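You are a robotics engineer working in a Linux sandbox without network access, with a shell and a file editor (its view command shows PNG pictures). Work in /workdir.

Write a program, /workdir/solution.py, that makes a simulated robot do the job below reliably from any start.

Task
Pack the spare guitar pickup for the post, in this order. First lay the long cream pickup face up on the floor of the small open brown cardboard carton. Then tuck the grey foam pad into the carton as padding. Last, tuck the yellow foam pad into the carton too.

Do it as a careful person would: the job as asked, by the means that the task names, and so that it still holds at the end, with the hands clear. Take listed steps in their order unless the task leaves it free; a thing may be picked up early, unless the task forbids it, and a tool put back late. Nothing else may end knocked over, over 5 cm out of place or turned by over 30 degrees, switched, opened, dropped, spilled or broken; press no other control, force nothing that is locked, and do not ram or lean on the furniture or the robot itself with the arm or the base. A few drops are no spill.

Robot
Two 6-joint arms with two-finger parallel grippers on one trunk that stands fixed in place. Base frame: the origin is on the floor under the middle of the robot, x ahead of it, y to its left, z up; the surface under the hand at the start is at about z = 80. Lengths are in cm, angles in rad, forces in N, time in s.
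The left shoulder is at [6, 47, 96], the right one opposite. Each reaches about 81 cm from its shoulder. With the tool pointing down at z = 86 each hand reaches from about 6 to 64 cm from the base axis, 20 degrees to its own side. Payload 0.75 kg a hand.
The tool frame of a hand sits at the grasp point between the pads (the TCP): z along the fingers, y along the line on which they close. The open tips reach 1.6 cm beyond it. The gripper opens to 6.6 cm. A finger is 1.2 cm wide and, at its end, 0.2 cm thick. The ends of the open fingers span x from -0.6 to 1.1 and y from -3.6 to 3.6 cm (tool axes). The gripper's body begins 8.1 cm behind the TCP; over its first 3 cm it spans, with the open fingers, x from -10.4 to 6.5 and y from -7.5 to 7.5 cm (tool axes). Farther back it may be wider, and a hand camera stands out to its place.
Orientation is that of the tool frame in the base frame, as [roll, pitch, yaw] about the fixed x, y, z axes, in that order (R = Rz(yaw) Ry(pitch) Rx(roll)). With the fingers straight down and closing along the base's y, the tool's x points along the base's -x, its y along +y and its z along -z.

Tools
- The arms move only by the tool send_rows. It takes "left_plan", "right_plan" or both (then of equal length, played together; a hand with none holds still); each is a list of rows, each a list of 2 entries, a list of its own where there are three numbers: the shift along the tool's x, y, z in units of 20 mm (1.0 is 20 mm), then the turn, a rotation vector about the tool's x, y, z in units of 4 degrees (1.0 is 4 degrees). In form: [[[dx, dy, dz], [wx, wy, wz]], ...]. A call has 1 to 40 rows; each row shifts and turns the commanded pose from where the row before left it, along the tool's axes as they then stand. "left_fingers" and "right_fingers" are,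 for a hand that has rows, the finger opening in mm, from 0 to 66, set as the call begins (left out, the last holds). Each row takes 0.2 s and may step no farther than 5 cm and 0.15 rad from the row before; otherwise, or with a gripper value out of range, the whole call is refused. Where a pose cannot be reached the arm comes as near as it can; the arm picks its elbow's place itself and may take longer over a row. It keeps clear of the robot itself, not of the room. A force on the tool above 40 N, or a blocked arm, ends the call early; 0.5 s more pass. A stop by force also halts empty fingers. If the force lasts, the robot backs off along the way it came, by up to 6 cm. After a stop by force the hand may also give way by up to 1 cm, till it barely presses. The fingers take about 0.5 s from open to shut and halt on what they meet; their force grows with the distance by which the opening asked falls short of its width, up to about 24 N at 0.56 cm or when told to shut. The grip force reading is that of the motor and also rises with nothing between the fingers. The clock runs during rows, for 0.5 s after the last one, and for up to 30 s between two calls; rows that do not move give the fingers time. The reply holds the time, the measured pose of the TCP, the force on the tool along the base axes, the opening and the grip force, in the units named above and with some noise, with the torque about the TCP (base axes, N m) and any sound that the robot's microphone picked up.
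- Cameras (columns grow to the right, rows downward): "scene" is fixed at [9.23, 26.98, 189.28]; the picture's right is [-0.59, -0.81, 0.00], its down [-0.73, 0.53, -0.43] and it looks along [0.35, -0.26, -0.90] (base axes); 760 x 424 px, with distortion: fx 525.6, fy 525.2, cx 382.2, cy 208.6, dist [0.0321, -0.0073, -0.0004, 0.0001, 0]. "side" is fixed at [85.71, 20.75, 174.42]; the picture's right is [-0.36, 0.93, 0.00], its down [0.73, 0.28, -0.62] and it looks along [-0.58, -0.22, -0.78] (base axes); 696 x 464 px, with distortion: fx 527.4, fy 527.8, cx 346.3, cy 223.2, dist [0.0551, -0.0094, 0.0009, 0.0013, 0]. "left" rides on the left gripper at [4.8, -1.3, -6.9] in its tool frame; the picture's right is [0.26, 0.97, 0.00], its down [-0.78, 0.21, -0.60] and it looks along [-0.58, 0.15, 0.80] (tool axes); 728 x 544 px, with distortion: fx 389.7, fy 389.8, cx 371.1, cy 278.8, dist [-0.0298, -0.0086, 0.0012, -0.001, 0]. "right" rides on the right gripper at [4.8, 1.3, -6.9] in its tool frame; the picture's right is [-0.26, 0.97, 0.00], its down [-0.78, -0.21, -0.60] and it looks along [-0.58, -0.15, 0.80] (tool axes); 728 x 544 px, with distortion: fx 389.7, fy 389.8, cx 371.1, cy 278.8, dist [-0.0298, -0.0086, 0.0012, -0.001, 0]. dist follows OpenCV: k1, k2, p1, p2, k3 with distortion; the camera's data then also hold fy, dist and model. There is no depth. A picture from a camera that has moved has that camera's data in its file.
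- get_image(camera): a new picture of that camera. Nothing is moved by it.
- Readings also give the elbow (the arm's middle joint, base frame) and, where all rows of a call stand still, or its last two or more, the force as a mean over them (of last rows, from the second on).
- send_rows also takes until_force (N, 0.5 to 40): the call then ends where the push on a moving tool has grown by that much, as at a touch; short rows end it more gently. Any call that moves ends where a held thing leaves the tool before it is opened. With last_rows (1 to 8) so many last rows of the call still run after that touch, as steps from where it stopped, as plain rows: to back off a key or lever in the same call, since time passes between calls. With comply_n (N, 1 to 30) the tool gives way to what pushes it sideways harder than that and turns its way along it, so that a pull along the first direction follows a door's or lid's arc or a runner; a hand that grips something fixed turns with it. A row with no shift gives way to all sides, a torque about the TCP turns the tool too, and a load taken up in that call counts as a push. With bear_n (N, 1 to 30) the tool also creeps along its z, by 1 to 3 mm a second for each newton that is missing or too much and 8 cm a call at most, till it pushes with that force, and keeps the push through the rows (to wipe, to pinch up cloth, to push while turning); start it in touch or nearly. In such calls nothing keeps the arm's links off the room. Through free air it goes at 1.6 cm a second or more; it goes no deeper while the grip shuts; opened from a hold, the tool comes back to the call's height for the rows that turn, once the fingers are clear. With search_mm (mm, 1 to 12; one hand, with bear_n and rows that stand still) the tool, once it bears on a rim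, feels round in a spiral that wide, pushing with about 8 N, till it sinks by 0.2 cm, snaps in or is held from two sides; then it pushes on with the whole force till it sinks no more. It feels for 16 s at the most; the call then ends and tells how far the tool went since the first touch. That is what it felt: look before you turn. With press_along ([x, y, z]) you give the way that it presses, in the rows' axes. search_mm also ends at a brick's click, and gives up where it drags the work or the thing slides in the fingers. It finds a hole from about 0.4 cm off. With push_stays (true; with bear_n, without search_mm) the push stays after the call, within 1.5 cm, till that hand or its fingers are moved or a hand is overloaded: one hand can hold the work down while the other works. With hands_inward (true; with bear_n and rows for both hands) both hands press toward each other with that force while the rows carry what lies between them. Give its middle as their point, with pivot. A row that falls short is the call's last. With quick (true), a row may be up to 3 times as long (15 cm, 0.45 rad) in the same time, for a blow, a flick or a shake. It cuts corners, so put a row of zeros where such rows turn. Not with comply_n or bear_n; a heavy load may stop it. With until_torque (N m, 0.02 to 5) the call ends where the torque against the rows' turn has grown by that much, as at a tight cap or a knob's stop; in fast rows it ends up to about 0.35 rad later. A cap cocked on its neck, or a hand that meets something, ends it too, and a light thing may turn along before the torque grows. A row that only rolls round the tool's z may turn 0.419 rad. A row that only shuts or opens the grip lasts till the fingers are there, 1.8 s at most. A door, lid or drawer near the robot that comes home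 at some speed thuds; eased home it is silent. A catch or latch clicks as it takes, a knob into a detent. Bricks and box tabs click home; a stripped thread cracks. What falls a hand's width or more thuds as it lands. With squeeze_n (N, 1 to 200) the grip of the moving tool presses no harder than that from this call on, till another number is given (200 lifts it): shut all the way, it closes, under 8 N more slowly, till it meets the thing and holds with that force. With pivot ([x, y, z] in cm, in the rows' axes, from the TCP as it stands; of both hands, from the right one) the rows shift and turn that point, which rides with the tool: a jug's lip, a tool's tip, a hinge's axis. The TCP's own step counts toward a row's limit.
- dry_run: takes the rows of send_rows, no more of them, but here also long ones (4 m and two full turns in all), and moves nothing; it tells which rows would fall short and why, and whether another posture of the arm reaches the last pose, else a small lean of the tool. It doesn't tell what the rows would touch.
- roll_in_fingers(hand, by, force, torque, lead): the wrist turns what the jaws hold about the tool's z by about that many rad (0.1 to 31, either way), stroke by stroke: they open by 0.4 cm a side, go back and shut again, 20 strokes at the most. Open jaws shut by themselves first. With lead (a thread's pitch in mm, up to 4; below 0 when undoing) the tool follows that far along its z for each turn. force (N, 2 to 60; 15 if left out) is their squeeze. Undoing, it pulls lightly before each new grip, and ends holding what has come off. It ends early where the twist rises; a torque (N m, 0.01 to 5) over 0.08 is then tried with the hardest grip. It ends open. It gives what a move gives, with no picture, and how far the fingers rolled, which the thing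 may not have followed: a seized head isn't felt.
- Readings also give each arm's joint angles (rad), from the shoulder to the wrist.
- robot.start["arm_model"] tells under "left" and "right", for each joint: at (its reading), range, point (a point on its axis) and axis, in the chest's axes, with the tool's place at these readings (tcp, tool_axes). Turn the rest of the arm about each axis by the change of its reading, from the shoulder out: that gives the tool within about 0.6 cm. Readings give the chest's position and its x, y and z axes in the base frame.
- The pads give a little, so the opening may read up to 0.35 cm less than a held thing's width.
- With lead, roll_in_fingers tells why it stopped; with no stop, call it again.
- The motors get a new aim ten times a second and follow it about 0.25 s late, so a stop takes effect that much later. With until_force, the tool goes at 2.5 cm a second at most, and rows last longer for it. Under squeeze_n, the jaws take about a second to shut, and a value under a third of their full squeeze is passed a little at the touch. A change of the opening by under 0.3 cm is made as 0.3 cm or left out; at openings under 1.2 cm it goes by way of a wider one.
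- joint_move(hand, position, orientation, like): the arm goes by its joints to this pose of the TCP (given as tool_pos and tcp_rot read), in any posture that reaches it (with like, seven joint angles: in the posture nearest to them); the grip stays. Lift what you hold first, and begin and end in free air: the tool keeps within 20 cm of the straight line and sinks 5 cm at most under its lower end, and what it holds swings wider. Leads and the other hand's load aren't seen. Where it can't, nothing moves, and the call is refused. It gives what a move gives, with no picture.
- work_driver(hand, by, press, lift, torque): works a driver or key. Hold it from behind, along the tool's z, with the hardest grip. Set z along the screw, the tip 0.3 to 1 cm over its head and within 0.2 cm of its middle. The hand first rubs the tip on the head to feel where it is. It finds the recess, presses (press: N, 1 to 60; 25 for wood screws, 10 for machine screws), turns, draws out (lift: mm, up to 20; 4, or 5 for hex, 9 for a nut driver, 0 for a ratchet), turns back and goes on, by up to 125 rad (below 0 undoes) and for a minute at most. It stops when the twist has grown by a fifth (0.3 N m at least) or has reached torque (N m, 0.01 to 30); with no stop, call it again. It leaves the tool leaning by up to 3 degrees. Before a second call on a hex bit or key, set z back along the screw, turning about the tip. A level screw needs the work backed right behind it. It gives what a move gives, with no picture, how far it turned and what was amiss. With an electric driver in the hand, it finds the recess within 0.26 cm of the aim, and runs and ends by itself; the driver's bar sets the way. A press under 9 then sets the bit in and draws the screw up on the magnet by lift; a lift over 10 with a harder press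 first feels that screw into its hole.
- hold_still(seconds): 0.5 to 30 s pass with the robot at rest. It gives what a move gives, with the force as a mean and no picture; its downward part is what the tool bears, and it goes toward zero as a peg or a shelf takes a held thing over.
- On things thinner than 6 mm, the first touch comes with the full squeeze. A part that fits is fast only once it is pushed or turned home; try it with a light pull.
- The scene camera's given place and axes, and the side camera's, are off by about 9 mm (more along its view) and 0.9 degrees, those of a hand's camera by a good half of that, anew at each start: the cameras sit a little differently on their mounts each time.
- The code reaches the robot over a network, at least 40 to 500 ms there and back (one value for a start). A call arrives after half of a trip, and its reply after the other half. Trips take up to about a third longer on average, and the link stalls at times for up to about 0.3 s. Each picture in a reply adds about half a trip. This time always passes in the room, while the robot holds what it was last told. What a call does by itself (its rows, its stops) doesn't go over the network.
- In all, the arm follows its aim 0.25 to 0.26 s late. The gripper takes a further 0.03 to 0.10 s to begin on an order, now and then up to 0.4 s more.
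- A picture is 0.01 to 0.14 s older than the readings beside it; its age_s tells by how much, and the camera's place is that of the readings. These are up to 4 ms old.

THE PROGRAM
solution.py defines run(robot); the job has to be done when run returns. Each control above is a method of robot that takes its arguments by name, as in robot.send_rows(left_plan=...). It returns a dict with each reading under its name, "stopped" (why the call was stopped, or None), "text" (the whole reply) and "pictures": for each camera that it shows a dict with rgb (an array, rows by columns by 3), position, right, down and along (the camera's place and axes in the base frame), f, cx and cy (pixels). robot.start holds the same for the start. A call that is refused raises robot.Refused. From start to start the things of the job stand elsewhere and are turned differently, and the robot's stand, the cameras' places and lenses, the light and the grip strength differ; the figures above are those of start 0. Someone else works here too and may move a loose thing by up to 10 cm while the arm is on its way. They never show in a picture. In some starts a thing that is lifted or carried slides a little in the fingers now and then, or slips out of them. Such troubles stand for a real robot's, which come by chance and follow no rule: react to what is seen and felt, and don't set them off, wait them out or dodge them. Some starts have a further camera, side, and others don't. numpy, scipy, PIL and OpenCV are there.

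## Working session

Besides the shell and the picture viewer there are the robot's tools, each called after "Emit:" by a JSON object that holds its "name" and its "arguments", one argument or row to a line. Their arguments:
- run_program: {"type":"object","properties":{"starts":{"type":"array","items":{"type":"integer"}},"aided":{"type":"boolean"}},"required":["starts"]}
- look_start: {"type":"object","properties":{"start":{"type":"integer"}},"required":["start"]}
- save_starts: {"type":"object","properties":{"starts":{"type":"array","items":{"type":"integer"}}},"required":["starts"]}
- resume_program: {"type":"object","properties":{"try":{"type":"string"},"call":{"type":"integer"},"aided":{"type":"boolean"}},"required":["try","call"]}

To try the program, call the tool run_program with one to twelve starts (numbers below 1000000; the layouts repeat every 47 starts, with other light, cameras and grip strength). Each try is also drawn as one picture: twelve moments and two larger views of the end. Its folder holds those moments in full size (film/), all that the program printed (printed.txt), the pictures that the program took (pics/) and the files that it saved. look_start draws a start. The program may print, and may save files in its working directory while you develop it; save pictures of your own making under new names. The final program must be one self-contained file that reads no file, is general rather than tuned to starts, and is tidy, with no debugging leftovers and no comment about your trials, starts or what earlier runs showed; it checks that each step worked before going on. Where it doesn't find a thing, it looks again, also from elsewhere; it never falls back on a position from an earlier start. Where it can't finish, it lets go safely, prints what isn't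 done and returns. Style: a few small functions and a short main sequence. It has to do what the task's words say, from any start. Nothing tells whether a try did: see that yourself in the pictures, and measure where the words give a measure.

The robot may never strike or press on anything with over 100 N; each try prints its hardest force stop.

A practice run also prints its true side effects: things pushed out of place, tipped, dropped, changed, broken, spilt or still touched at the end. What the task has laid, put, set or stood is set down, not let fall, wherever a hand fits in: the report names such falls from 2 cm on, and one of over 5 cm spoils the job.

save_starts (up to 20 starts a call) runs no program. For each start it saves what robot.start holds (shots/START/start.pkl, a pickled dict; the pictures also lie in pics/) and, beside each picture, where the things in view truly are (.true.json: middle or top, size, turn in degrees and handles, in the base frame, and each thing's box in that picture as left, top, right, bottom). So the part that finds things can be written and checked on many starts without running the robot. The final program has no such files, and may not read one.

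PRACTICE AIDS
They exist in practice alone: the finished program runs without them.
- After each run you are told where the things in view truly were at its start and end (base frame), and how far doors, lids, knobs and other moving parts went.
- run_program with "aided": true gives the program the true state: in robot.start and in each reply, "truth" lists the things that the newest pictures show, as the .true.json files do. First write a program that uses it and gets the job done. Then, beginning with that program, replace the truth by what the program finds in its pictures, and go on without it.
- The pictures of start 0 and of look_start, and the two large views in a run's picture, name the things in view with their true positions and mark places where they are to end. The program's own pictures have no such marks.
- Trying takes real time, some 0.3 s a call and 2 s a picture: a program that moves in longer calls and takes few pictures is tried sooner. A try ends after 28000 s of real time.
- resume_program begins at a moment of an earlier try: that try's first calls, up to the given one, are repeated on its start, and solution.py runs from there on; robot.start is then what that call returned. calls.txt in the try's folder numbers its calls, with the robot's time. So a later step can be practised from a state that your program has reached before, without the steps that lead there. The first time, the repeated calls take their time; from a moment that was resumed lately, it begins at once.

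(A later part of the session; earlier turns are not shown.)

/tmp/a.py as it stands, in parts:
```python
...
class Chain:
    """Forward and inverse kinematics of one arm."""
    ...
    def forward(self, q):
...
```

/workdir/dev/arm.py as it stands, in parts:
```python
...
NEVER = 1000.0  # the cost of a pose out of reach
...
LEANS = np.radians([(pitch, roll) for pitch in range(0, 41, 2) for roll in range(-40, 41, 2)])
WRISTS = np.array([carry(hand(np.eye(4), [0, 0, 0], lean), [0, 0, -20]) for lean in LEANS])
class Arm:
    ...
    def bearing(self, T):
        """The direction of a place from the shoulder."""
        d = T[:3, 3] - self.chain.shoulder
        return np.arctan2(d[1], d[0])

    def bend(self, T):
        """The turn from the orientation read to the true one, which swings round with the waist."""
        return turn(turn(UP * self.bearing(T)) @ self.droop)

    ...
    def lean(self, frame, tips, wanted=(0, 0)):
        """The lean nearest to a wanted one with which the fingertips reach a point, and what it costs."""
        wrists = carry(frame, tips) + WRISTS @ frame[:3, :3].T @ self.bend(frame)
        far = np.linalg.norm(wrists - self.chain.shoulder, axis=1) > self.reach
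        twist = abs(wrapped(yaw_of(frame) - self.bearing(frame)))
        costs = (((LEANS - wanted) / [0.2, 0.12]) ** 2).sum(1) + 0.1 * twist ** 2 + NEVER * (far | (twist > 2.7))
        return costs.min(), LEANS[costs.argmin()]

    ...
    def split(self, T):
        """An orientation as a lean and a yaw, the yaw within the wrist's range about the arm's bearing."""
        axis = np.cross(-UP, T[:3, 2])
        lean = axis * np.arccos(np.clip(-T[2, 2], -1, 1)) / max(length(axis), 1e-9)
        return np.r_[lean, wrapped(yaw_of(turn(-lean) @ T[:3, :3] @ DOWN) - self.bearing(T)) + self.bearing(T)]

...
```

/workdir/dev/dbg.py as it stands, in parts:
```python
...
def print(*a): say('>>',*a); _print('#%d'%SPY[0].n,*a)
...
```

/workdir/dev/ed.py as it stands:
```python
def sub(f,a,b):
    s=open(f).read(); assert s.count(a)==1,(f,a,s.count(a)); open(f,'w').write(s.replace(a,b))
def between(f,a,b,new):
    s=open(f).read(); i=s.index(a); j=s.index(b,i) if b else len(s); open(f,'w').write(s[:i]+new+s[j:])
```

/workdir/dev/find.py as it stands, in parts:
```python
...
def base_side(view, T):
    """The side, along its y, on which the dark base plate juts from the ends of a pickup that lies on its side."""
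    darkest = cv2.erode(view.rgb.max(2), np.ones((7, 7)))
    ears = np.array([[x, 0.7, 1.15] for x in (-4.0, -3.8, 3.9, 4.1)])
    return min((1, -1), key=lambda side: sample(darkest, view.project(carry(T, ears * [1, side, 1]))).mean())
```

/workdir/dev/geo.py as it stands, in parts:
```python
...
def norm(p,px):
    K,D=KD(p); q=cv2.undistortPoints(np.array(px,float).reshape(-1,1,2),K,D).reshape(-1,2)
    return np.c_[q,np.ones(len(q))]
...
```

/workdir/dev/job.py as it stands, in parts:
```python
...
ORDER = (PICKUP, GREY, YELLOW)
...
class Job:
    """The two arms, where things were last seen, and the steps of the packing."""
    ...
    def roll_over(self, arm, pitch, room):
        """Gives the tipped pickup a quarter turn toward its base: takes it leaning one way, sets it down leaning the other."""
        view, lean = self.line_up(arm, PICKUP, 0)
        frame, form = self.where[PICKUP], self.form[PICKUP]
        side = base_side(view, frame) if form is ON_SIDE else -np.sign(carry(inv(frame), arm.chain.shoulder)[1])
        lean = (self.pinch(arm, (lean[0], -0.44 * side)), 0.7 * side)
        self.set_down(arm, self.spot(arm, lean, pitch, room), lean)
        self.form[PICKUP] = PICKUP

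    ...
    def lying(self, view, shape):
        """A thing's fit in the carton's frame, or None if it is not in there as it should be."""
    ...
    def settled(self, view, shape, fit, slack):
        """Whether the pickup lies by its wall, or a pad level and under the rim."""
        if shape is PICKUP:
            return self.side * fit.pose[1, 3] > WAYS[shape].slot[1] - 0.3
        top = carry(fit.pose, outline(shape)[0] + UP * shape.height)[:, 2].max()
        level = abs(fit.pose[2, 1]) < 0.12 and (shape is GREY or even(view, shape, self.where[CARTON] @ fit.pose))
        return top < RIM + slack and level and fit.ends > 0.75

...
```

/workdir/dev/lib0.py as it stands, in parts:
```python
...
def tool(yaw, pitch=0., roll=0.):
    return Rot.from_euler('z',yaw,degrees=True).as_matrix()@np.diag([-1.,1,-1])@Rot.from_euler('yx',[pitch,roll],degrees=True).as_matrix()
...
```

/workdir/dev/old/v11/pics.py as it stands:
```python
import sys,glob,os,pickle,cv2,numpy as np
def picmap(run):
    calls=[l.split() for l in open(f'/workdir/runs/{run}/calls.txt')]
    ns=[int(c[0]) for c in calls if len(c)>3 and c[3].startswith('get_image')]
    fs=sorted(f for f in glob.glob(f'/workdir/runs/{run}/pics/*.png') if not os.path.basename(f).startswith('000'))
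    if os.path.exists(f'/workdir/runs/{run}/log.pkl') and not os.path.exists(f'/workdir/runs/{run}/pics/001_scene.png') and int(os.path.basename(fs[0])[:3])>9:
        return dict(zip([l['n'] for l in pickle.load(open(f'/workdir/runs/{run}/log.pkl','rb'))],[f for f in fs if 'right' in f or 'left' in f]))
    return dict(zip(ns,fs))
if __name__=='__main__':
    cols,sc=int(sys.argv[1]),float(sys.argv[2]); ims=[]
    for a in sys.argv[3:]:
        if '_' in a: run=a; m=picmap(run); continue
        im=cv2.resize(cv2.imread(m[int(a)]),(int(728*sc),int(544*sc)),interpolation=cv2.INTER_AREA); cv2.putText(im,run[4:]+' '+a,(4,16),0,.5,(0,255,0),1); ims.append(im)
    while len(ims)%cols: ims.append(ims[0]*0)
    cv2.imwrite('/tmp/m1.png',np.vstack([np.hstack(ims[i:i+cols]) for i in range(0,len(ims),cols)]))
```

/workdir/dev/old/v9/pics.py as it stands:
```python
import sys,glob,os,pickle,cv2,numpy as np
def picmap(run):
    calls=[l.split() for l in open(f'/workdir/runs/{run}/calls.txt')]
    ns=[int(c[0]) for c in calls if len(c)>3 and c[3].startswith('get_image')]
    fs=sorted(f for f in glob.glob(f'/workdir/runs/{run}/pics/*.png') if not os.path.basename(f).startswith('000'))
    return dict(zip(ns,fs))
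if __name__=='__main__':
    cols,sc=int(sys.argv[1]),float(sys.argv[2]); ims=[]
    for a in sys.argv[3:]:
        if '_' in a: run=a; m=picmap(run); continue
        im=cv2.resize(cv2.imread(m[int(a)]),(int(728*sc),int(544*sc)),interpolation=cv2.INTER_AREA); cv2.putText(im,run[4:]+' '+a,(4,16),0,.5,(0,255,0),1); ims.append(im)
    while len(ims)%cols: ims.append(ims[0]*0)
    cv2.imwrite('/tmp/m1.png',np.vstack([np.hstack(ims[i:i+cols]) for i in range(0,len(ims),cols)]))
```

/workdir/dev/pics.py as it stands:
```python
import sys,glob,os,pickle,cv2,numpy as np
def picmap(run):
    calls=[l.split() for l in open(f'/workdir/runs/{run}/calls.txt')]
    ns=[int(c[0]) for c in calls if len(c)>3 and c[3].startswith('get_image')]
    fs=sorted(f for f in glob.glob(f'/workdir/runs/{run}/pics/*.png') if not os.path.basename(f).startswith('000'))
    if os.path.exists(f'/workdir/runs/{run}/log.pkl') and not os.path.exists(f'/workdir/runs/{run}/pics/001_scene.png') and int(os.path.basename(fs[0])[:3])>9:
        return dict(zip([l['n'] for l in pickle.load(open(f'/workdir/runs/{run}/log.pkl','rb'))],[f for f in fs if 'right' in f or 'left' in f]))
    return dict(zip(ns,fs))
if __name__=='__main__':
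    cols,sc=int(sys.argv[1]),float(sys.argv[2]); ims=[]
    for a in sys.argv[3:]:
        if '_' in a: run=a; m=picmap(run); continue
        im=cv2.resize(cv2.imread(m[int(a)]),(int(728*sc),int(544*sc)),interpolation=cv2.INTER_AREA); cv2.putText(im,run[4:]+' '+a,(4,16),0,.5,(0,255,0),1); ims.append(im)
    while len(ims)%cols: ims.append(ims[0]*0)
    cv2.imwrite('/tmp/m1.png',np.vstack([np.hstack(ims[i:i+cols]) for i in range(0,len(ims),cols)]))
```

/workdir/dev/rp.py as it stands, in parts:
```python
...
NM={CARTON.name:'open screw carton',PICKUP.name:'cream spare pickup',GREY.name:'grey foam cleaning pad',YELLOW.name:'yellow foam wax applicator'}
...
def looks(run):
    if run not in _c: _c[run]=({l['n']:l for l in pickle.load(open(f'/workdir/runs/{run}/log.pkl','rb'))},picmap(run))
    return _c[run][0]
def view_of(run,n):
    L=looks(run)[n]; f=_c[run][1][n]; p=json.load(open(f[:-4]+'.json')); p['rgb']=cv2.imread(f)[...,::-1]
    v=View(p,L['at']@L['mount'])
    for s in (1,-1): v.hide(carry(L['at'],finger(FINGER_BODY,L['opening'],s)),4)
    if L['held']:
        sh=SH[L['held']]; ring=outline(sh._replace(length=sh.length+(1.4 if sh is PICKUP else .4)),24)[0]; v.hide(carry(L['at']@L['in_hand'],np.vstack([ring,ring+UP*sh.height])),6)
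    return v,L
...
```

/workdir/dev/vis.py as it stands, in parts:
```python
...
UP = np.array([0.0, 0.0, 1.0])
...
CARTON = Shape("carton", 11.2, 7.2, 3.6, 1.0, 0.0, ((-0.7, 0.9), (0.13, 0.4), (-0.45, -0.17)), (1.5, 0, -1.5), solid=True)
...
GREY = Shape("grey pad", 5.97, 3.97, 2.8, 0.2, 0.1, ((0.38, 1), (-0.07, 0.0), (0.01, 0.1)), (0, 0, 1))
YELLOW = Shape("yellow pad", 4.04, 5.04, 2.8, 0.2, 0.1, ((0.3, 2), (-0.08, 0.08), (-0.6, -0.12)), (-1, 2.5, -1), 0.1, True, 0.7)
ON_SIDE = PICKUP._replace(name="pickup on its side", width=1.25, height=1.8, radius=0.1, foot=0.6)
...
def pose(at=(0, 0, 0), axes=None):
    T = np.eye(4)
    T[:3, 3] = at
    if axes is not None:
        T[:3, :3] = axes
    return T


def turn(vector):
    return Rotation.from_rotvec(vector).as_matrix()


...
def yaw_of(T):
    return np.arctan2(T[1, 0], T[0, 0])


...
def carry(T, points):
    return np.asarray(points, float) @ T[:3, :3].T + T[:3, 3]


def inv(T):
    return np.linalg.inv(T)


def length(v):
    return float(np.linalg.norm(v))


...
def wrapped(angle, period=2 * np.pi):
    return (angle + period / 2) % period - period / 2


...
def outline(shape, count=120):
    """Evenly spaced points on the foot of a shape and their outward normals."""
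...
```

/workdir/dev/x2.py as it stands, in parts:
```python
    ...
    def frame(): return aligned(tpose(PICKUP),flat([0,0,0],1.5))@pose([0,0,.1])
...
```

```bash
cd /workdir; grep -v '^left_\|^right_\|^clock' runs/042_start105/log.txt | awk '{n=substr($1,2)+0} n>=138' | cut -c1-250
```

```text
#139 t239    r to [ 48.22 -11.6   86.02] err [-0.05  0.14  0.12] rot 0.4 tilt 0 F [-2. -1. -9.] o 2.51 0.1
#140 t239    pic o 2.51 TRUTH carton [ 48.3 -10.6] 118 z81.8 | pick [-1.06  0.56] z81.1 yaw0 top81.9 0 [[48.3, -11.8, 81.1], 0]
#140 t239 == survey pickup
#141 t241    r to [ 49.24 -12.65  91.02] err [ 0.06 -0.04  0.1 ] rot 0.3 tilt 0 F [ -1.  -0. -10.] o 6.6 0.1
#142 t241    fit rec carton [ 48.51 -10.64  79.82] yaw 115 tilt 0.6 e1.00 s0.99 seen0.97 col0.66
#142 t241    fit rec pickup [ 48.47 -11.78  80.51] yaw 114 tilt 1.5 e1.00 s1.00 seen1.00 col0.75
#142 t241    lying pickup (array([-1.09,  0.6 ,  0.68]), array([-2., -0.])) droop [-1.7   1.02  0.  ] TRUTH carton [ 48.3 -10.6] 118 z81.8 | pick [-1.06  0.56] z81.1 yaw0 top81.9 0
#142 t241 == spread 
#143 t244    r to [ 49.86 -10.35  84.33] err [0.11 0.03 0.13] rot 0.6 tilt 0 F [-23. -20.  -0.] o 0.0 25.2
#144 t245    r to [ 49.86 -10.35  80.83] err [-0.18 -0.27 -0.29] rot 1.2 tilt 0 F [-6. -6.  4.] o 0.0 25.0
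#145 t247    r to [ 49.28 -10.63  80.83] err [ 0.08 -0.1  -0.31] rot 0.3 tilt 0 F [26. 21. -3.] o 0.0 25.0
#147 t248    pic o 2.73 TRUTH carton [ 48.6 -10.5] 119 z81.8 | pick [-0.89  2.32] z81.3 yaw0 top82.2 6 
#149 t252    r to [ 49.37 -10.63  87.  ] err [0.1  0.23 0.32] rot 0.5 tilt 0 F [-2. -2. -9.] o 1.43 0.1
#149 t252 == survey pickup
#150 t254    r to [ 49.62 -12.8   90.83] err [-0.11  0.06 -0.02] rot 0.2 tilt 0 F [26. 20.  1.] o 6.57 0.0
#151 t254    fit rec carton [ 48.81 -10.46  79.95] yaw 116 tilt 2.2 e1.00 s1.00 seen1.00 col0.77
#151 t254    fit rec pickup [ 46.94 -12.01  80.44] yaw 115 tilt 0.9 e1.00 s1.00 seen1.00 col0.76
#151 t254    lying pickup (array([-0.92,  2.2 ,  0.43]), array([ 1., -0.])) droop [0.01 1.4  0.  ] TRUTH carton [ 48.6 -10.5] 119 z81.8 | pick [-0.93  2.23] z81.1 yaw0 top81.9 0
#151 t254 == survey grey pad
#152 t255    r to [ 49.61 -12.47  91.01] err [-0.06 -0.15  0.34] rot 0.3 tilt 0 F [-22. -17.  -5.] o 6.57 0.0
#153 t255    fit rec carton [ 48.52 -10.16  79.86] yaw 117 tilt 2.0 e1.00 s0.99 seen1.00 col0.60
#153 t255 == fetch grey pad
#154 t259    r to [33.44 -1.46 91.  ] err [-0.28 -0.19 -2.06] rot 1.8 tilt 0 F [15. 24.  1.] o 6.57 0.0
#155 t259    fit rec grey pad [36.77  0.68 79.99] yaw 21 tilt 1.4 e1.00 s1.00 seen1.00 col0.63
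#155 t259 == pick_up right grey pad 
#156 t261    r to [36.77  0.68 86.99] err [ 0.04 -0.16 -0.17] rot 0.2 tilt 0 F [-19. -27.  -4.] o 6.57 0.0
#157 t261    fit rec grey pad [36.57  0.88 79.93] yaw 21 tilt 0.4 e1.00 s1.00 seen1.00 col0.71
#158 t263    r to [36.57  0.88 84.23] err [-0.03  0.07 -0.24] rot 0.3 tilt 0 F [3. 4. 6.] o 5.46 0.1
#159 t263    fit rec grey pad [36.51  0.92 79.97] yaw 21 tilt 0.7 e1.00 s1.00 seen1.00 col0.47
#160 t264    r to [36.51  0.92 81.67] err [-0.03 -0.06 -0.18] rot 0.5 tilt 0 F [-2. -4.  5.] o 5.46 0.1
#161 t264    fit rec grey pad [36.48  0.93 79.95] yaw 21 tilt 0.9 e1.00 s0.97 seen0.98 col0.41
#163 t266    hold grey pad [0.01 0.11 0.21] [ 2. -2.  1.] e0.61 s0.52 col0.37 in_hand [0.3  0.   3.14] true [ 0.22 -0.4   1.52] 
#164 t269    r to [36.44  0.93 87.2 ] err [-0.01  0.07  0.28] rot 0.2 tilt 0 F [-1. -4. -9.] o 2.91 1.8
#165 t269    hold grey pad [-0.88 -0.37 -0.73] [-7. 14. -2.] e0.36 s0.78 col0.33 in_hand [0.3  0.   3.14] true [ 0.29 -0.34  1.68] 
#165 t269 == put_in grey pad 
#165 t269 == hover right  
#166 t273    r to [ 50.05 -11.7   87.15] err [-0.08  0.21  0.28] rot 0.7 tilt 0 F [-25. -19.  -3.] o 2.91 2.6
#167 t273    hold grey pad [-0.39  0.28  0.38] [-2.  3.  0.] e0.64 s0.66 col0.22 in_hand [0.3  0.   3.14] true [ 0.58 -0.03  1.73] 
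#167 t273    fit hover carton [ 48.62 -10.35  80.  ] yaw 116 tilt 0.8 e1.00 s1.00 seen0.27
#168 t275    r to [ 49.83 -11.69  86.04] err [ 0.11  0.12 -0.23] rot 0.5 tilt 0 F [27. 22. -1.] o 2.91 1.9
#169 t275    hold grey pad [-0.19  0.38  0.14] [ 3. -0.  3.] e0.80 s0.31 col0.23 in_hand [0.3  0.   3.14] true [0.48 0.   1.81] 
#169 t275    fit hover carton [ 48.64 -10.32  80.05] yaw 116 tilt 0.8 e1.00 s1.00 seen0.27
#170 t277    r to [ 49.85 -11.66  84.29] err [-0.14 -0.12 -0.27] rot 0.4 tilt 0 F [-20. -16.  -1.] o 2.91 2.2
#171 t278    r to [ 50.47 -12.03  83.84] err [-0.1   0.12  0.13] rot 0.2 tilt 0 F [-25. -18.  -2.] o 2.91 2.5
#172 t279    r to [ 50.47 -12.03  82.65] err [0.09 0.2  0.48] rot 0.6 tilt 0 F [4. 5. 7.] o 2.91 2.5
#173 t279    pic o 2.91 TRUTH carton [ 48.6 -10.5] 119 z81.8 | pick [-0.93  2.23] z81.1 yaw0 top81.9 0 | grey [-2.28 -1.02] z83.0 yaw0 top84.4  
#173 t279 == let_go right   
#174 t281    r to [ 49.93 -12.29  82.65] err [0.14 0.08 0.31] rot 0.2 tilt 0 F [25. 21. -2.] o 4.9 0.0
#175 t281    pic o 4.9 TRUTH carton [ 48.9 -10.4] 120 z81.8 | pick [-0.9   2.25] z81.1 yaw0 top81.9 0 | grey [-2.29 -0.76] z81.9 yaw0 top83.4  
#177 t285    r to [ 49.93 -12.29  86.05] err [ 0.08 -0.    0.24] rot 0.3 tilt 0 F [-5. -2. -9.] o 4.5 0.1
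#178 t285    pic o 4.5 TRUTH carton [ 48.8 -10.5] 119 z81.8 | pick [-0.93  2.23] z81.1 yaw0 top81.9 0 | grey [-2.28 -1.02] z81.8 yaw1 top83.2  
#178 t285 == survey grey pad
#179 t287    r to [ 49.74 -12.57  91.05] err [ 0.13 -0.    0.23] rot 0.4 tilt 0 F [-3. -2. -9.] o 6.6 0.1
#180 t287    fit rec carton [ 49.   -10.47  79.97] yaw 116 tilt 1.3 e1.00 s1.00 seen0.99 col0.70
#180 t287    fit rec grey pad [ 50.87 -12.03  80.32] yaw 116 tilt 1.2 e1.00 s1.00 seen1.00 col0.79
#180 t287    lying grey pad (array([-2.22, -1.01,  0.35]), array([-1., -1.])) droop [-1.53  0.96  0.  ] TRUTH carton [ 48.8 -10.5] 119 z81.8 | pick [-0.93  2.23] z81.1 yaw0 top81.9 0 | grey [-2.28 -1.02] z81.8 yaw1 top83.2 
#180 t287 == survey yellow pad
#181 t288    r to [ 49.81 -12.85  90.96] err [0.04 0.15 0.3 ] rot 0.1 tilt 2 F [27. 22.  3.] o 6.6 0.0
#182 t288    fit rec carton [ 49.04 -10.41  79.85] yaw 116 tilt 0.2 e0.98 s0.96 seen1.00 col0.61
#182 t288 == fetch yellow pad
#183 t295    r to [ 41.85 -39.09  91.  ] err [-0.04  0.1   0.37] rot 1.1 tilt 0 F [16.  4.  1.] o 6.6 0.1
#184 t295    fit rec yellow pad [ 44.14 -40.73  79.94] yaw -82 tilt 3.1 e1.00 s1.00 seen1.00 col0.75
#184 t295 == pick_up right yellow pad 
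#185 t302    r to [ 44.14 -40.73  86.94] err [0.34 0.05 0.08] rot 1.0 tilt 0 F [-14.  -2.   0.] o 6.6 0.0
#186 t302    fit rec yellow pad [ 44.17 -40.5   79.89] yaw 99 tilt 0.2 e1.00 s1.00 seen1.00 col0.91
#187 t304    r to [ 44.17 -40.5   84.19] err [-0.22 -0.08 -0.13] rot 0.4 tilt 0 F [ 4. -0.  7.] o 6.6 0.1
#188 t304    fit rec yellow pad [ 44.15 -40.48  79.92] yaw 98 tilt 0.5 e1.00 s1.00 seen1.00 col0.94
#189 t305    r to [ 44.15 -40.48  81.72] err [-0.04  0.06 -0.14] rot 0.4 tilt 0 F [ 1. -1.  7.] o 6.6 0.0
#190 t305    fit rec yellow pad [ 44.14 -40.42  79.94] yaw 98 tilt 1.0 e1.00 s1.00 seen0.93 col0.94
#192 t307    hold yellow pad [-0.07 -0.27  0.16] [-0.  3. -0.] e0.90 s0.27 col0.99 in_hand [ 0.36 -0.    3.24] true [ 0.31 -0.02  1.7 ] 
#193 t310    r to [ 44.08 -40.43  87.3 ] err [0.01 0.03 0.39] rot 0.7 tilt 0 F [ -1.  -1. -10.] o 3.47 2.3
#194 t310    hold yellow pad [-0.09 -0.5  -0.07] [-2.  3. -1.] e0.69 s0.36 col0.97 in_hand [ 0.36 -0.    3.24] true [ 0.34 -0.01  1.89] 
#194 t310 == put_in yellow pad 
#194 t310 == hover right  
#195 t313    r to [47.4  -6.85 87.24] err [ 0.07 -0.03 -0.05] rot 0.9 tilt 14 F [-17. -18.  -3.] o 3.47 2.4
#196 t313    hold yellow pad [-0.12 -0.51 -0.08] [-3.  4. -1.] e0.68 s0.36 col0.74 in_hand [ 0.36 -0.    3.24] true [ 0.63 -0.01  2.  ] 
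#196 t313    fit hover carton [ 48.52 -10.46  80.1 ] yaw 116 tilt 0.3 e0.20 s1.00 seen0.22
#196 t313    fit sight grey pad [ 0.   -0.03 -0.02] yaw -0 tilt 0.1 e1.00 s1.00 seen0.32
#197 t315    r to [47.28 -7.7  86.2 ] err [-0.02  0.07 -0.33] rot 0.6 tilt 14 F [19. 19. -2.] o 3.47 2.9
#198 t315    hold yellow pad [-0.08 -0.43 -0.05] [-2. -1. -1.] e0.68 s0.29 col0.71 in_hand [ 0.36 -0.    3.24] true [0.55 0.04 1.97] 
#198 t315    fit hover carton [ 48.55 -10.44  80.16] yaw 116 tilt 0.1 e0.00 s1.00 seen0.21
#198 t315    fit sight grey pad [-0.05 -0.04 -0.03] yaw -0 tilt 0.1 e1.00 s1.00 seen0.39
#199 t317    r to [47.34 -7.73 84.45] err [ 0.02 -0.21 -0.26] rot 0.4 tilt 14 F [4. 4. 7.] o 3.47 2.1
#200 t318    r to [47.7  -7.33 84.  ] err [ 0.01 -0.13 -0.06] rot 0.5 tilt 14 F [-16. -18.  -1.] o 3.47 2.2
#201 t319    r to [47.7  -7.33 83.68] err [-0.09 -0.04 -0.09] rot 0.3 tilt 14 F [4. 5. 5.] o 3.47 2.3
#202 t319    pic o 3.47 TRUTH carton [ 48.8 -10.5] 119 z81.8 | pick [-0.93  2.23] z81.1 yaw0 top81.9 0 | grey [-2.28 -1.02] z81.8 yaw0 top83.2  | yell [ 3.02 -0.53] z83.2 yaw-1 top85.0  
#202 t319 == let_go right   
#203 t320    r to [47.87 -7.25 83.68] err [-0.12 -0.   -0.15] rot 0.3 tilt 14 F [-16. -14.  -0.] o 5.98 0.0
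#204 t320    pic o 5.98 TRUTH carton [ 48.8 -10.5] 119 z81.8 | pick [-0.93  2.23] z81.1 yaw0 top81.9 0 | grey [-2.28 -1.02] z81.8 yaw1 top83.2  | yell [ 3.2  -0.63] z83.3 yaw1 top85.1  
#206 t324    r to [47.32 -7.52 86.16] err [-0.15  0.14  0.18] rot 0.2 tilt 14 F [14. 14. -4.] o 5.58 0.0
#207 t324    pic o 5.58 TRUTH carton [ 48.8 -10.5] 119 z81.8 | pick [-0.93  2.23] z81.1 yaw0 top81.9 0 | grey [-2.28 -1.02] z81.8 yaw1 top83.2  | yell [ 3.2  -0.63] z83.3 yaw1 top85.1  
#207 t324 == survey yellow pad
#208 t327    r to [ 49.39 -12.87  91.15] err [-0.2  -0.03 -0.06] rot 0.5 tilt 2 F [-24. -17.  -6.] o 6.57 0.2
#209 t327    fit rec carton [ 48.99 -10.46  80.05] yaw 116 tilt 1.3 e0.62 s1.00 seen1.00 col0.35
#209 t327    fit rec yellow pad [48.44 -6.76 81.9 ] yaw 116 tilt 22.8 e0.83 s0.70 seen1.00 col0.55
#209 t327    lying yellow pad (array([ 3.57, -1.13,  1.85]), array([ 17., -14.])) droop [-1.53  0.96  0.  ] TRUTH carton [ 48.8 -10.5] 119 z81.8 | pick [-0.93  2.23] z81.1 yaw0 top81.9 0 | grey [-2.28 -1.02] z81.8 yaw1 top83.2  | yell [ 3.2  -0.63] z
#209 t327 == press yellow pad  
#210 t331    r to [48.26 -7.81 86.55] err [-0.08  0.12 -0.11] rot 0.5 tilt 2 F [-25. -23.  -3.] o 2.39 0.1
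#211 t332    r to [48.26 -7.81 84.55] err [-0.11 -0.04 -0.28] rot 0.5 tilt 2 F [3. 3. 6.] o 2.39 0.1
#212 t334    r to [48.26 -7.81 81.55] err [0.16 0.06 0.6 ] rot 0.5 tilt 2 F [ 5.  5. 10.] o 2.39 0.0
#213 t334    pic o 2.39 TRUTH carton [ 48.7 -10.7] 120 z81.8 | pick [-1.03  2.21] z81.1 yaw-0 top81.9 0 | grey [-2.26 -1.12] z81.8 yaw-0 top83.2  | yell [ 3.03 -0.94] z81.7 yaw-0 top83.7  
#214 t337    r to [48.42 -7.75 87.  ] err [0.09 0.1  0.45] rot 0.8 tilt 3 F [-2. -2. -9.] o 2.39 0.1
#214 t337 == survey yellow pad
#215 t340    r to [ 49.8  -12.85  91.05] err [ 0.34 -0.2   0.24] rot 0.8 tilt 2 F [22. 17. -1.] o 6.57 0.1
#216 t340    fit rec carton [ 49.02 -10.57  79.87] yaw 117 tilt 0.4 e1.00 s0.94 seen1.00 col0.53
#216 t340    fit rec yellow pad [48.36 -8.2  81.19] yaw 121 tilt 8.4 e0.92 s0.87 seen1.00 col0.73
#216 t340    lying yellow pad (array([ 2.41, -0.49,  1.33]), array([-6.,  5.])) droop [-1.53  0.96  0.  ] TRUTH carton [ 48.8 -10.7] 120 z81.8 | pick [-0.98  2.3 ] z81.1 yaw-0 top81.9 0 | grey [-2.11 -0.86] z81.8 yaw5 top83.2  | yell [ 3.22 -0.82] z8
#216 t340 == press yellow pad  
#217 t343    r to [47.99 -8.52 86.37] err [-0.15  0.14 -0.16] rot 0.4 tilt 0 F [-23. -23.  -3.] o 2.39 0.1
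#218 t344    r to [47.99 -8.52 84.37] err [-0.09 -0.01 -0.12] rot 0.3 tilt 0 F [3. 2. 6.] o 2.39 0.1
#219 t346    r to [47.99 -8.52 81.37] err [ 0.49 -0.17  0.65] rot 0.8 tilt 0 F [ 5.  5. 10.] o 2.36 0.0
#220 t346    pic o 2.36 TRUTH carton [ 48.8 -10.7] 120 z81.8 | pick [-0.98  2.3 ] z81.1 yaw-0 top81.9 0 | grey [-2.08 -1.  ] z81.8 yaw4 top83.2  | yell [ 3.03 -0.94] z81.6 yaw4 top83.1  
#221 t348    r to [48.48 -8.69 87.  ] err [0.07 0.03 0.33] rot 0.4 tilt 1 F [-4. -1. -8.] o 2.39 0.1
#221 t348 == survey yellow pad
#222 t350    r to [ 49.88 -12.94  90.86] err [-0.04  0.03  0.46] rot 0.4 tilt 2 F [26. 20.  3.] o 6.54 0.1
#223 t350    fit rec carton [ 48.98 -10.58  79.86] yaw 117 tilt 0.4 e1.00 s0.97 seen1.00 col0.63
#223 t350    fit rec yellow pad [48.43 -7.39 80.24] yaw 118 tilt 4.1 e0.82 s0.89 seen1.00 col0.88
#223 t350    lying yellow pad (array([ 3.09, -0.96,  0.38]), array([-0., -4.])) droop [-1.53  0.96  0.  ] TRUTH carton [ 48.8 -10.7] 120 z81.8 | pick [-0.98  2.3 ] z81.1 yaw-1 top81.9 0 | grey [-2.06 -0.77] z82.4 yaw6 top84.3  | yell [ 3.08 -0.86] z8
#223 t350 == recover
#224 t352    r to [ 49.84 -12.92  91.32] err [-0.01 -0.02  0.02] rot 0.0 tilt 2 F [22. 18.  1.] o 6.54 0.0
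#225 t356    r to [ 23.99 -50.03 100.  ] err [-0.08 -0.21  0.62] rot 1.6 tilt 0 F [12. -2.  4.] o 6.54 0.0
```

```bash
cd /workdir; grep -A14 '^#25 t75 TEXT' runs/042_start105/log.txt | cut -c1-250; cd dev; python3 - <<'E'
from rp import *
M=pickle.load(open('/workdir/runs/042_start105/moves.pkl','rb'))
for m in M[7:13]: print(m[0],'target',m[3],'aim',m[4],'joints',m[5],m[9])
E
python3 pics.py 3 0.6 042_start105 18 24 46 209 216 223
```

```text
#25 t75 TEXT clock: 75.1
left_tool_pos: [24.03, 49.84, 101.43]
left_tcp_rot: [3.141, -0.002, 2.693]
left_ft_force: [0.9, -1.3, -1.5]
left_ft_torque: [0.1, -0.12, 0.0]
left_opening: 6.6
left_gripper_force: 0.0
left_joint angles: [-0.154, -0.583, 0.0, 2.251, -0.002, 1.477, -0.604]
left_elbow: [-5.39, 45.21, 124.29]
right_tool_pos: [29.15, -41.41, 82.31]
right_tcp_rot: [2.674, -0.017, 1.848]
right_ft_force: [5.2,
#25 t75    r to [ 29.81 -40.75  86.  ] err [-0.07 -0.15 -5.13] rot 0.4 tilt 26 F [5. 5. 1.] o 2.14 31.8
#25 t75 >> Trying again: the right arm stopped: it cannot go any further
#25 t75 == recover
right target [ 0.23 -0.11  2.44  0.03  0.81  1.49] aim [ 0.23 -0.09  2.45  0.03  0.8   1.48] joints [ 0.24 -0.12  2.44  0.03  0.8   1.49] [ 29.86 -40.85  86.05]
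right target [ 0.2  -0.33  2.78  0.27  0.24  1.24] aim [ 0.19 -0.33  2.79  0.27  0.23  1.22] joints [ 0.2  -0.34  2.78  0.25  0.24  1.25] [ 29.35 -41.07  85.53]
right target [ 0.2  -0.29  2.79  0.34  0.19  1.16] aim [ 0.19 -0.26  2.8   0.34  0.19  1.15] joints [ 0.2  -0.29  2.79  0.32  0.2   1.18] [ 29.17 -41.07  84.56]
right target [ 0.2  -0.24  2.81  0.5   0.13  0.99] aim [ 0.19 -0.21  2.82  0.52  0.12  0.97] joints [ 0.2  -0.24  2.81  0.46  0.12  1.04] [ 29.22 -41.16  83.48]
right target [ 0.2  -0.16  2.82  1.34  0.06  0.16] aim [ 0.18 -0.13  2.84  1.4   0.06  0.1 ] joints [ 0.2  -0.18  2.82  1.02  0.06  0.48] [ 29.19 -41.29  82.38]
right target [ 0.2  -0.51  2.71  0.09  0.51  1.43] aim [ 0.2  -0.51  2.7   0.09  0.51  1.43] joints [ 0.2  -0.5   2.71  0.1   0.5   1.42] [ 28.53 -41.54  89.  ]
```

View /tmp/m1.png

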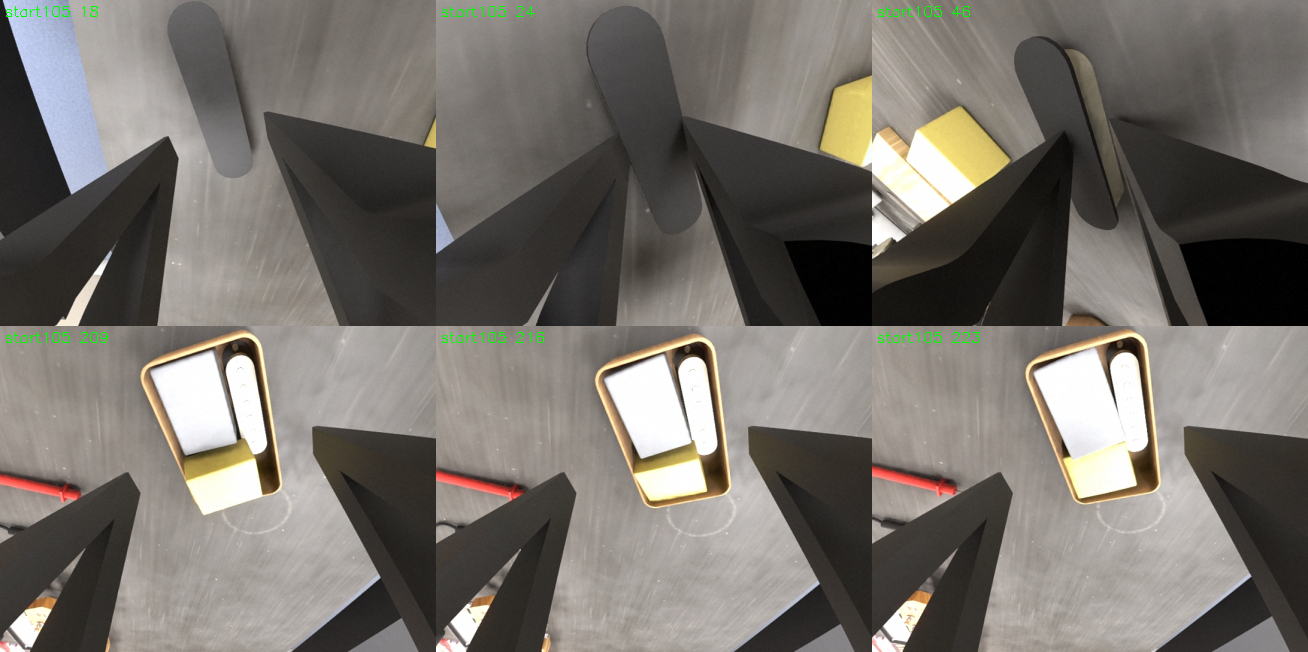

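```bash
cd /workdir/dev; python3 - <<'E'
from rp import *
s=pickle.load(open('/workdir/shots/0/start.pkl','rb'))
ch={k:Chain(s,k) for k in ('left','right')}
c=ch['right']; print(c.points,c.axes,c.tool[:3,3],c.at)
R=[];
for f in sorted(glob.glob('/workdir/runs/0[1234]*/moves.pkl')):
    for m in pickle.load(open(f,'rb')):
        if len(m)<6: continue
        q=m[5]; c=ch[m[0]]; T=c.forward(q)[0]; w=carry(T,[0,0,-20]); out=w-c.shoulder; d=length(out)
        slope=np.arcsin(out[2]/d)-np.arccos(min(d/60,1)); h=out[:2]/length(out[:2])
        fa=np.r_[np.cos(slope)*h,np.sin(slope)]
        R.append((q[4],np.arccos(fa@T[:3,2]),d,f.split('/')[3]))
A=np.array([r[:3] for r in R]); print(len(A))
for lo,hi in ((-1,.15),(.15,.3),(.3,.45),(.45,.6),(.6,.8),(.8,1.2),(1.2,2)):
    k=(A[:,0]>lo)&(A[:,0]<hi)
    if k.any(): print(lo,hi,k.sum(),np.percentile(A[k,1]-abs(A[k,0]),[0,50,100]),set(r[3] for r,x in zip(R,k) if x) if hi<.5 else '')
E
```

```text
[[  6.01 -47.    91.2 ]
 [  6.01 -47.    96.  ]
 [  4.45 -47.49 126.54]
 [ 23.12 -41.64 130.67]
 [ 32.46 -38.71 132.73]
 [ 32.37 -38.75 122.26]] [[ 0.    0.    1.  ]
 [-0.3   0.95  0.  ]
 [-0.3   0.95  0.  ]
 [ 0.93  0.29  0.21]
 [-0.3   0.95 -0.  ]
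 [-0.01 -0.   -1.  ]] [ 32.3  -38.79 112.76] [ 0.3  -0.25  1.61 -0.    1.79  0.3 ]
9558
-1 0.15 2 [0.03 0.03 0.04] {'042_start105'}
0.15 0.3 31 [-0.02  0.02  0.04] {'015_start13', '042_start105', '014_start12'}
0.3 0.45 25 [-0.03  0.02  0.02] {'042_start105', '014_start4', '015_start12', '026_start6', '015_start4', '015_start13', '014_start12', '016_start4'}
0.45 0.6 42 [0.01 0.02 0.03] 
0.6 0.8 213 [-0.01  0.02  0.03] 
0.8 1.2 3528 [0.   0.02 0.07] 
1.2 2 5716 [-0.    0.03  0.12] 
```

```bash
cd /workdir/dev; python3 - <<'E'
import numpy as np
for r in (19,22,25,30,35,40,45,50,55):
    a=np.linspace(0,1.0,501); rw=r-21.6*np.sin(a); z=80.6+21.6*np.cos(a)-96; d=np.hypot(rw,z)
    bent=np.arccos(-z/d)-np.arccos(np.minimum(d/60,1))-a-0.02
    k=np.argmax(bent<0.25) if (bent<0.25).any() else -1
    print(r,'lean %.2f'%a[k],'wrist r %.1f'%rw[k],'bound %.1f'%(0.65*r+2))
E
```

```text
19 lean 0.34 wrist r 11.7 bound 14.3
22 lean 0.32 wrist r 15.1 bound 16.3
25 lean 0.32 wrist r 18.1 bound 18.2
30 lean 0.34 wrist r 22.7 bound 21.5
35 lean 0.38 wrist r 27.0 bound 24.8
40 lean 0.42 wrist r 31.2 bound 28.0
45 lean 0.47 wrist r 35.2 bound 31.2
50 lean 0.53 wrist r 39.1 bound 34.5
55 lean 0.59 wrist r 43.0 bound 37.8
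```

```bash
cd /workdir/dev; python3 - <<'E'
from ed import *
sub('arm.py','''        wrists = carry(frame, tips) + WRISTS @ frame[:3, :3].T @ self.bend(frame)
        far = np.linalg.norm(wrists - self.chain.shoulder, axis=1) > self.reach
        twist = abs(wrapped(yaw_of(frame) - self.bearing(frame)))
        costs = (((LEANS - wanted) / [0.2, 0.12]) ** 2).sum(1) + 0.1 * twist ** 2 + NEVER * (far | (twist > 2.7))
''','''        out, wrists = carry(frame, tips) - self.chain.shoulder, WRISTS @ frame[:3, :3].T @ self.bend(frame)
        far = np.linalg.norm(out + wrists, axis=1) > self.reach
        # A hand in line with the forearm cannot be steered; near the bench, the forearm slants by about this much.
        slant = 0.57 + (length(out[:2]) - 20) ** 2 / 4500
        in_line = wrists @ turn(np.cross(out, UP) * slant / length(out[:2])) @ UP > np.cos(0.27) * length(wrists[0])
        twist = abs(wrapped(yaw_of(frame) - self.bearing(frame)))
        costs = (((LEANS - wanted) / [0.2, 0.12]) ** 2).sum(1) + 0.1 * twist ** 2 + NEVER * (far | in_line | (twist > 2.7))
''')
sub('job.py','''        side = base_side(view, frame) if form is ON_SIDE else -np.sign(carry(inv(frame), arm.chain.shoulder)[1])
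''','''        easier = min((1, -1), key=lambda side: arm.lean(frame, UP * 7, (lean[0], -0.44 * side))[0])
        side = base_side(view, frame) if form is ON_SIDE else easier
''')
E
cat > t30.py <<'E'
from rp import *
from multiprocessing import Pool
def one(run):
    LL=looks(run); out=[]
    ns=[n for n,L in LL.items() if any(t[0]=='lying' and t[1]==YELLOW.name for t in L['tags'])]
    for n in ns[-2:]:
        v,L=view_of(run,n); job=Job.__new__(Job); job.where={CARTON:L['where']['carton']}; job.side=L['jside']; job.handled=set(ORDER)
        f=job.lying(v,GREY)
        top=f and carry(f.pose, outline(GREY)[0] + UP * GREY.height)[:, 2].max()
        out.append((run,n,'true %.1f'%(L['truth'][NM[GREY.name]]['top_z']-80),f and 'seen %.2f e%.2f s%.2f roll %.2f'%(top,f.ends,f.sides,f.pose[2,1]),f and bool(job.settled(v,GREY,f,.3))))
    return out
import builtins
note_lying=lambda *a:None
runs=[d.split('/')[3] for p in ('027','035','040','041','042') for d in sorted(glob.glob(f'/workdir/runs/{p}*/log.pkl'))]
with Pool(2) as p:
    for o in p.map(one,runs):
        for r in o: print(*r)
E
python3 t30.py
```

```text
multiprocessing.pool.RemoteTraceback: 
"""
Traceback (most recent call last):
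  File "/workdir/dev/t30.py", line 8, in one
    f=job.lying(v,GREY)
  File "<string>", line 974, in lying
NameError: name 'note_lying' is not defined
"""

The above exception was the direct cause of the following exception:

Traceback (most recent call last):
  File "/workdir/dev/t30.py", line 16, in <module>
    for o in p.map(one,runs):
             ~~~~~^^^^^^^^^^
NameError: name 'note_lying' is not defined
```

```bash
cd /workdir/dev; sed -i 's/^note_lying=lambda \*a:None/builtins.note_lying=builtins.note_fit=lambda *a:None/' t30.py; python3 t30.py
```

```text
multiprocessing.pool.RemoteTraceback: 
"""
Traceback (most recent call last):
  File "/workdir/dev/t30.py", line 10, in one
    out.append((run,n,'true %.1f'%(L['truth'][NM[GREY.name]]['top_z']-80),f and 'seen %.2f e%.2f s%.2f roll %.2f'%(top,f.ends,f.sides,f.pose[2,1]),f and bool(job.settled(v,GREY,f,.3))))
                                   ~~~~~~~~~~^^^^^^^^^^^^^^^
KeyError: 'grey foam cleaning pad'
"""

The above exception was the direct cause of the following exception:

Traceback (most recent call last):
  File "/workdir/dev/t30.py", line 16, in <module>
    for o in p.map(one,runs):
             ~~~~~^^^^^^^^^^
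KeyError: 'grey foam cleaning pad'
```

```bash
cd /workdir/dev; sed -i "s/L\['truth'\]\[NM\[GREY.name\]\]\['top_z'\]-80/L['truth'].get(NM[GREY.name],{'top_z':80})['top_z']-80/" t30.py; python3 t30.py
```

```text
027_start54 128 true 0.0 seen 4.34 e0.94 s0.92 roll -0.03 False
027_start54 135 true 0.0 seen 3.02 e1.00 s1.00 roll 0.02 True
027_start55 145 true 0.0 seen 3.70 e1.00 s0.99 roll 0.01 True
027_start55 152 true 0.0 seen 3.06 e1.00 s1.00 roll -0.00 True
027_start56 133 true 0.0 seen 3.16 e1.00 s1.00 roll -0.00 True
027_start56 140 true 0.0 seen 3.17 e0.96 s1.00 roll 0.00 True
027_start57 103 true 0.0 seen 2.88 e1.00 s1.00 roll 0.00 True
027_start57 110 true 0.0 seen 3.22 e1.00 s1.00 roll -0.00 True
027_start59 114 true 0.0 seen 3.03 e1.00 s1.00 roll -0.00 True
027_start59 121 true 0.0 seen 3.09 e1.00 s1.00 roll -0.02 True
027_start61 144 true 0.0 seen 3.18 e1.00 s1.00 roll 0.02 True
027_start61 151 true 0.0 seen 3.05 e1.00 s1.00 roll -0.01 True
027_start62 137 true 0.0 seen 3.14 e1.00 s1.00 roll 0.01 True
027_start62 144 true 0.0 seen 3.06 e1.00 s1.00 roll 0.00 True
027_start63 129 true 0.0 seen 3.37 e0.90 s1.00 roll -0.06 True
027_start63 136 true 0.0 seen 3.60 e1.00 s0.99 roll 0.03 True
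027_start64 129 true 0.0 seen 3.08 e1.00 s1.00 roll 0.02 True
027_start64 136 true 0.0 seen 3.20 e1.00 s1.00 roll 0.02 True
027_start65 139 true 0.0 seen 3.19 e1.00 s1.00 roll -0.00 True
027_start65 146 true 0.0 seen 3.14 e1.00 s1.00 roll -0.01 True
035_start25 128 true 3.2 seen 3.94 e1.00 s0.97 roll 0.06 False
035_start25 135 true 3.2 seen 2.98 e1.00 s1.00 roll 0.03 True
035_start38 129 true 3.2 seen 3.01 e1.00 s1.00 roll -0.03 True
035_start38 136 true 3.2 seen 3.10 e1.00 s1.00 roll -0.03 True
035_start57 109 true 3.2 seen 2.95 e1.00 s1.00 roll 0.01 True
035_start57 116 true 3.2 seen 3.05 e1.00 s1.00 roll 0.04 True
035_start85 202 true 3.2 seen 2.69 e1.00 s1.00 roll -0.02 True
035_start85 209 true 3.2 seen 3.06 e1.00 s1.00 roll 0.01 True
040_start106 107 true 3.2 seen 3.19 e1.00 s1.00 roll 0.00 True
040_start106 114 true 3.2 seen 3.10 e1.00 s1.00 roll 0.01 True
040_start112 129 true 3.2 seen 3.04 e1.00 s1.00 roll -0.01 True
040_start112 136 true 3.2 seen 3.10 e1.00 s1.00 roll 0.01 True
040_start114 169 true 3.2 seen 3.20 e1.00 s1.00 roll 0.00 True
040_start114 176 true 3.2 seen 3.16 e1.00 s1.00 roll -0.00 True
040_start117 175 true 3.2 seen 2.80 e1.00 s1.00 roll -0.02 True
040_start117 182 true 3.2 seen 3.04 e1.00 s1.00 roll 0.00 True
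040_start85 143 true 3.2 seen 2.84 e1.00 s1.00 roll -0.01 True
040_start85 150 true 3.2 seen 3.13 e1.00 s1.00 roll -0.01 True
041_start100 156 true 3.2 seen 2.91 e1.00 s1.00 roll 0.00 True
041_start100 163 true 3.2 seen 2.98 e1.00 s1.00 roll -0.01 True
041_start101 159 true 3.2 seen 3.09 e1.00 s1.00 roll 0.00 True
041_start101 166 true 3.2 seen 2.94 e1.00 s1.00 roll 0.00 True
041_start102 122 true 3.2 seen 3.62 e1.00 s0.99 roll -0.01 True
041_start102 129 true 3.2 seen 2.94 e1.00 s1.00 roll -0.02 True
041_start103 137 true 3.2 seen 3.48 e1.00 s1.00 roll 0.01 True
041_start103 144 true 3.2 seen 3.14 e1.00 s1.00 roll 0.01 True
041_start104 108 true 3.2 seen 2.81 e1.00 s1.00 roll 0.02 True
041_start104 115 true 3.2 seen 3.03 e1.00 s1.00 roll 0.01 True
041_start105 108 true 3.2 seen 3.11 e1.00 s1.00 roll -0.02 True
041_start105 115 true 3.2 seen 3.14 e1.00 s1.00 roll -0.01 True
042_start105 216 true 3.2 seen 3.08 e1.00 s1.00 roll -0.01 True
042_start105 223 true 4.3 seen 4.37 e0.92 s0.89 roll -0.13 False
```

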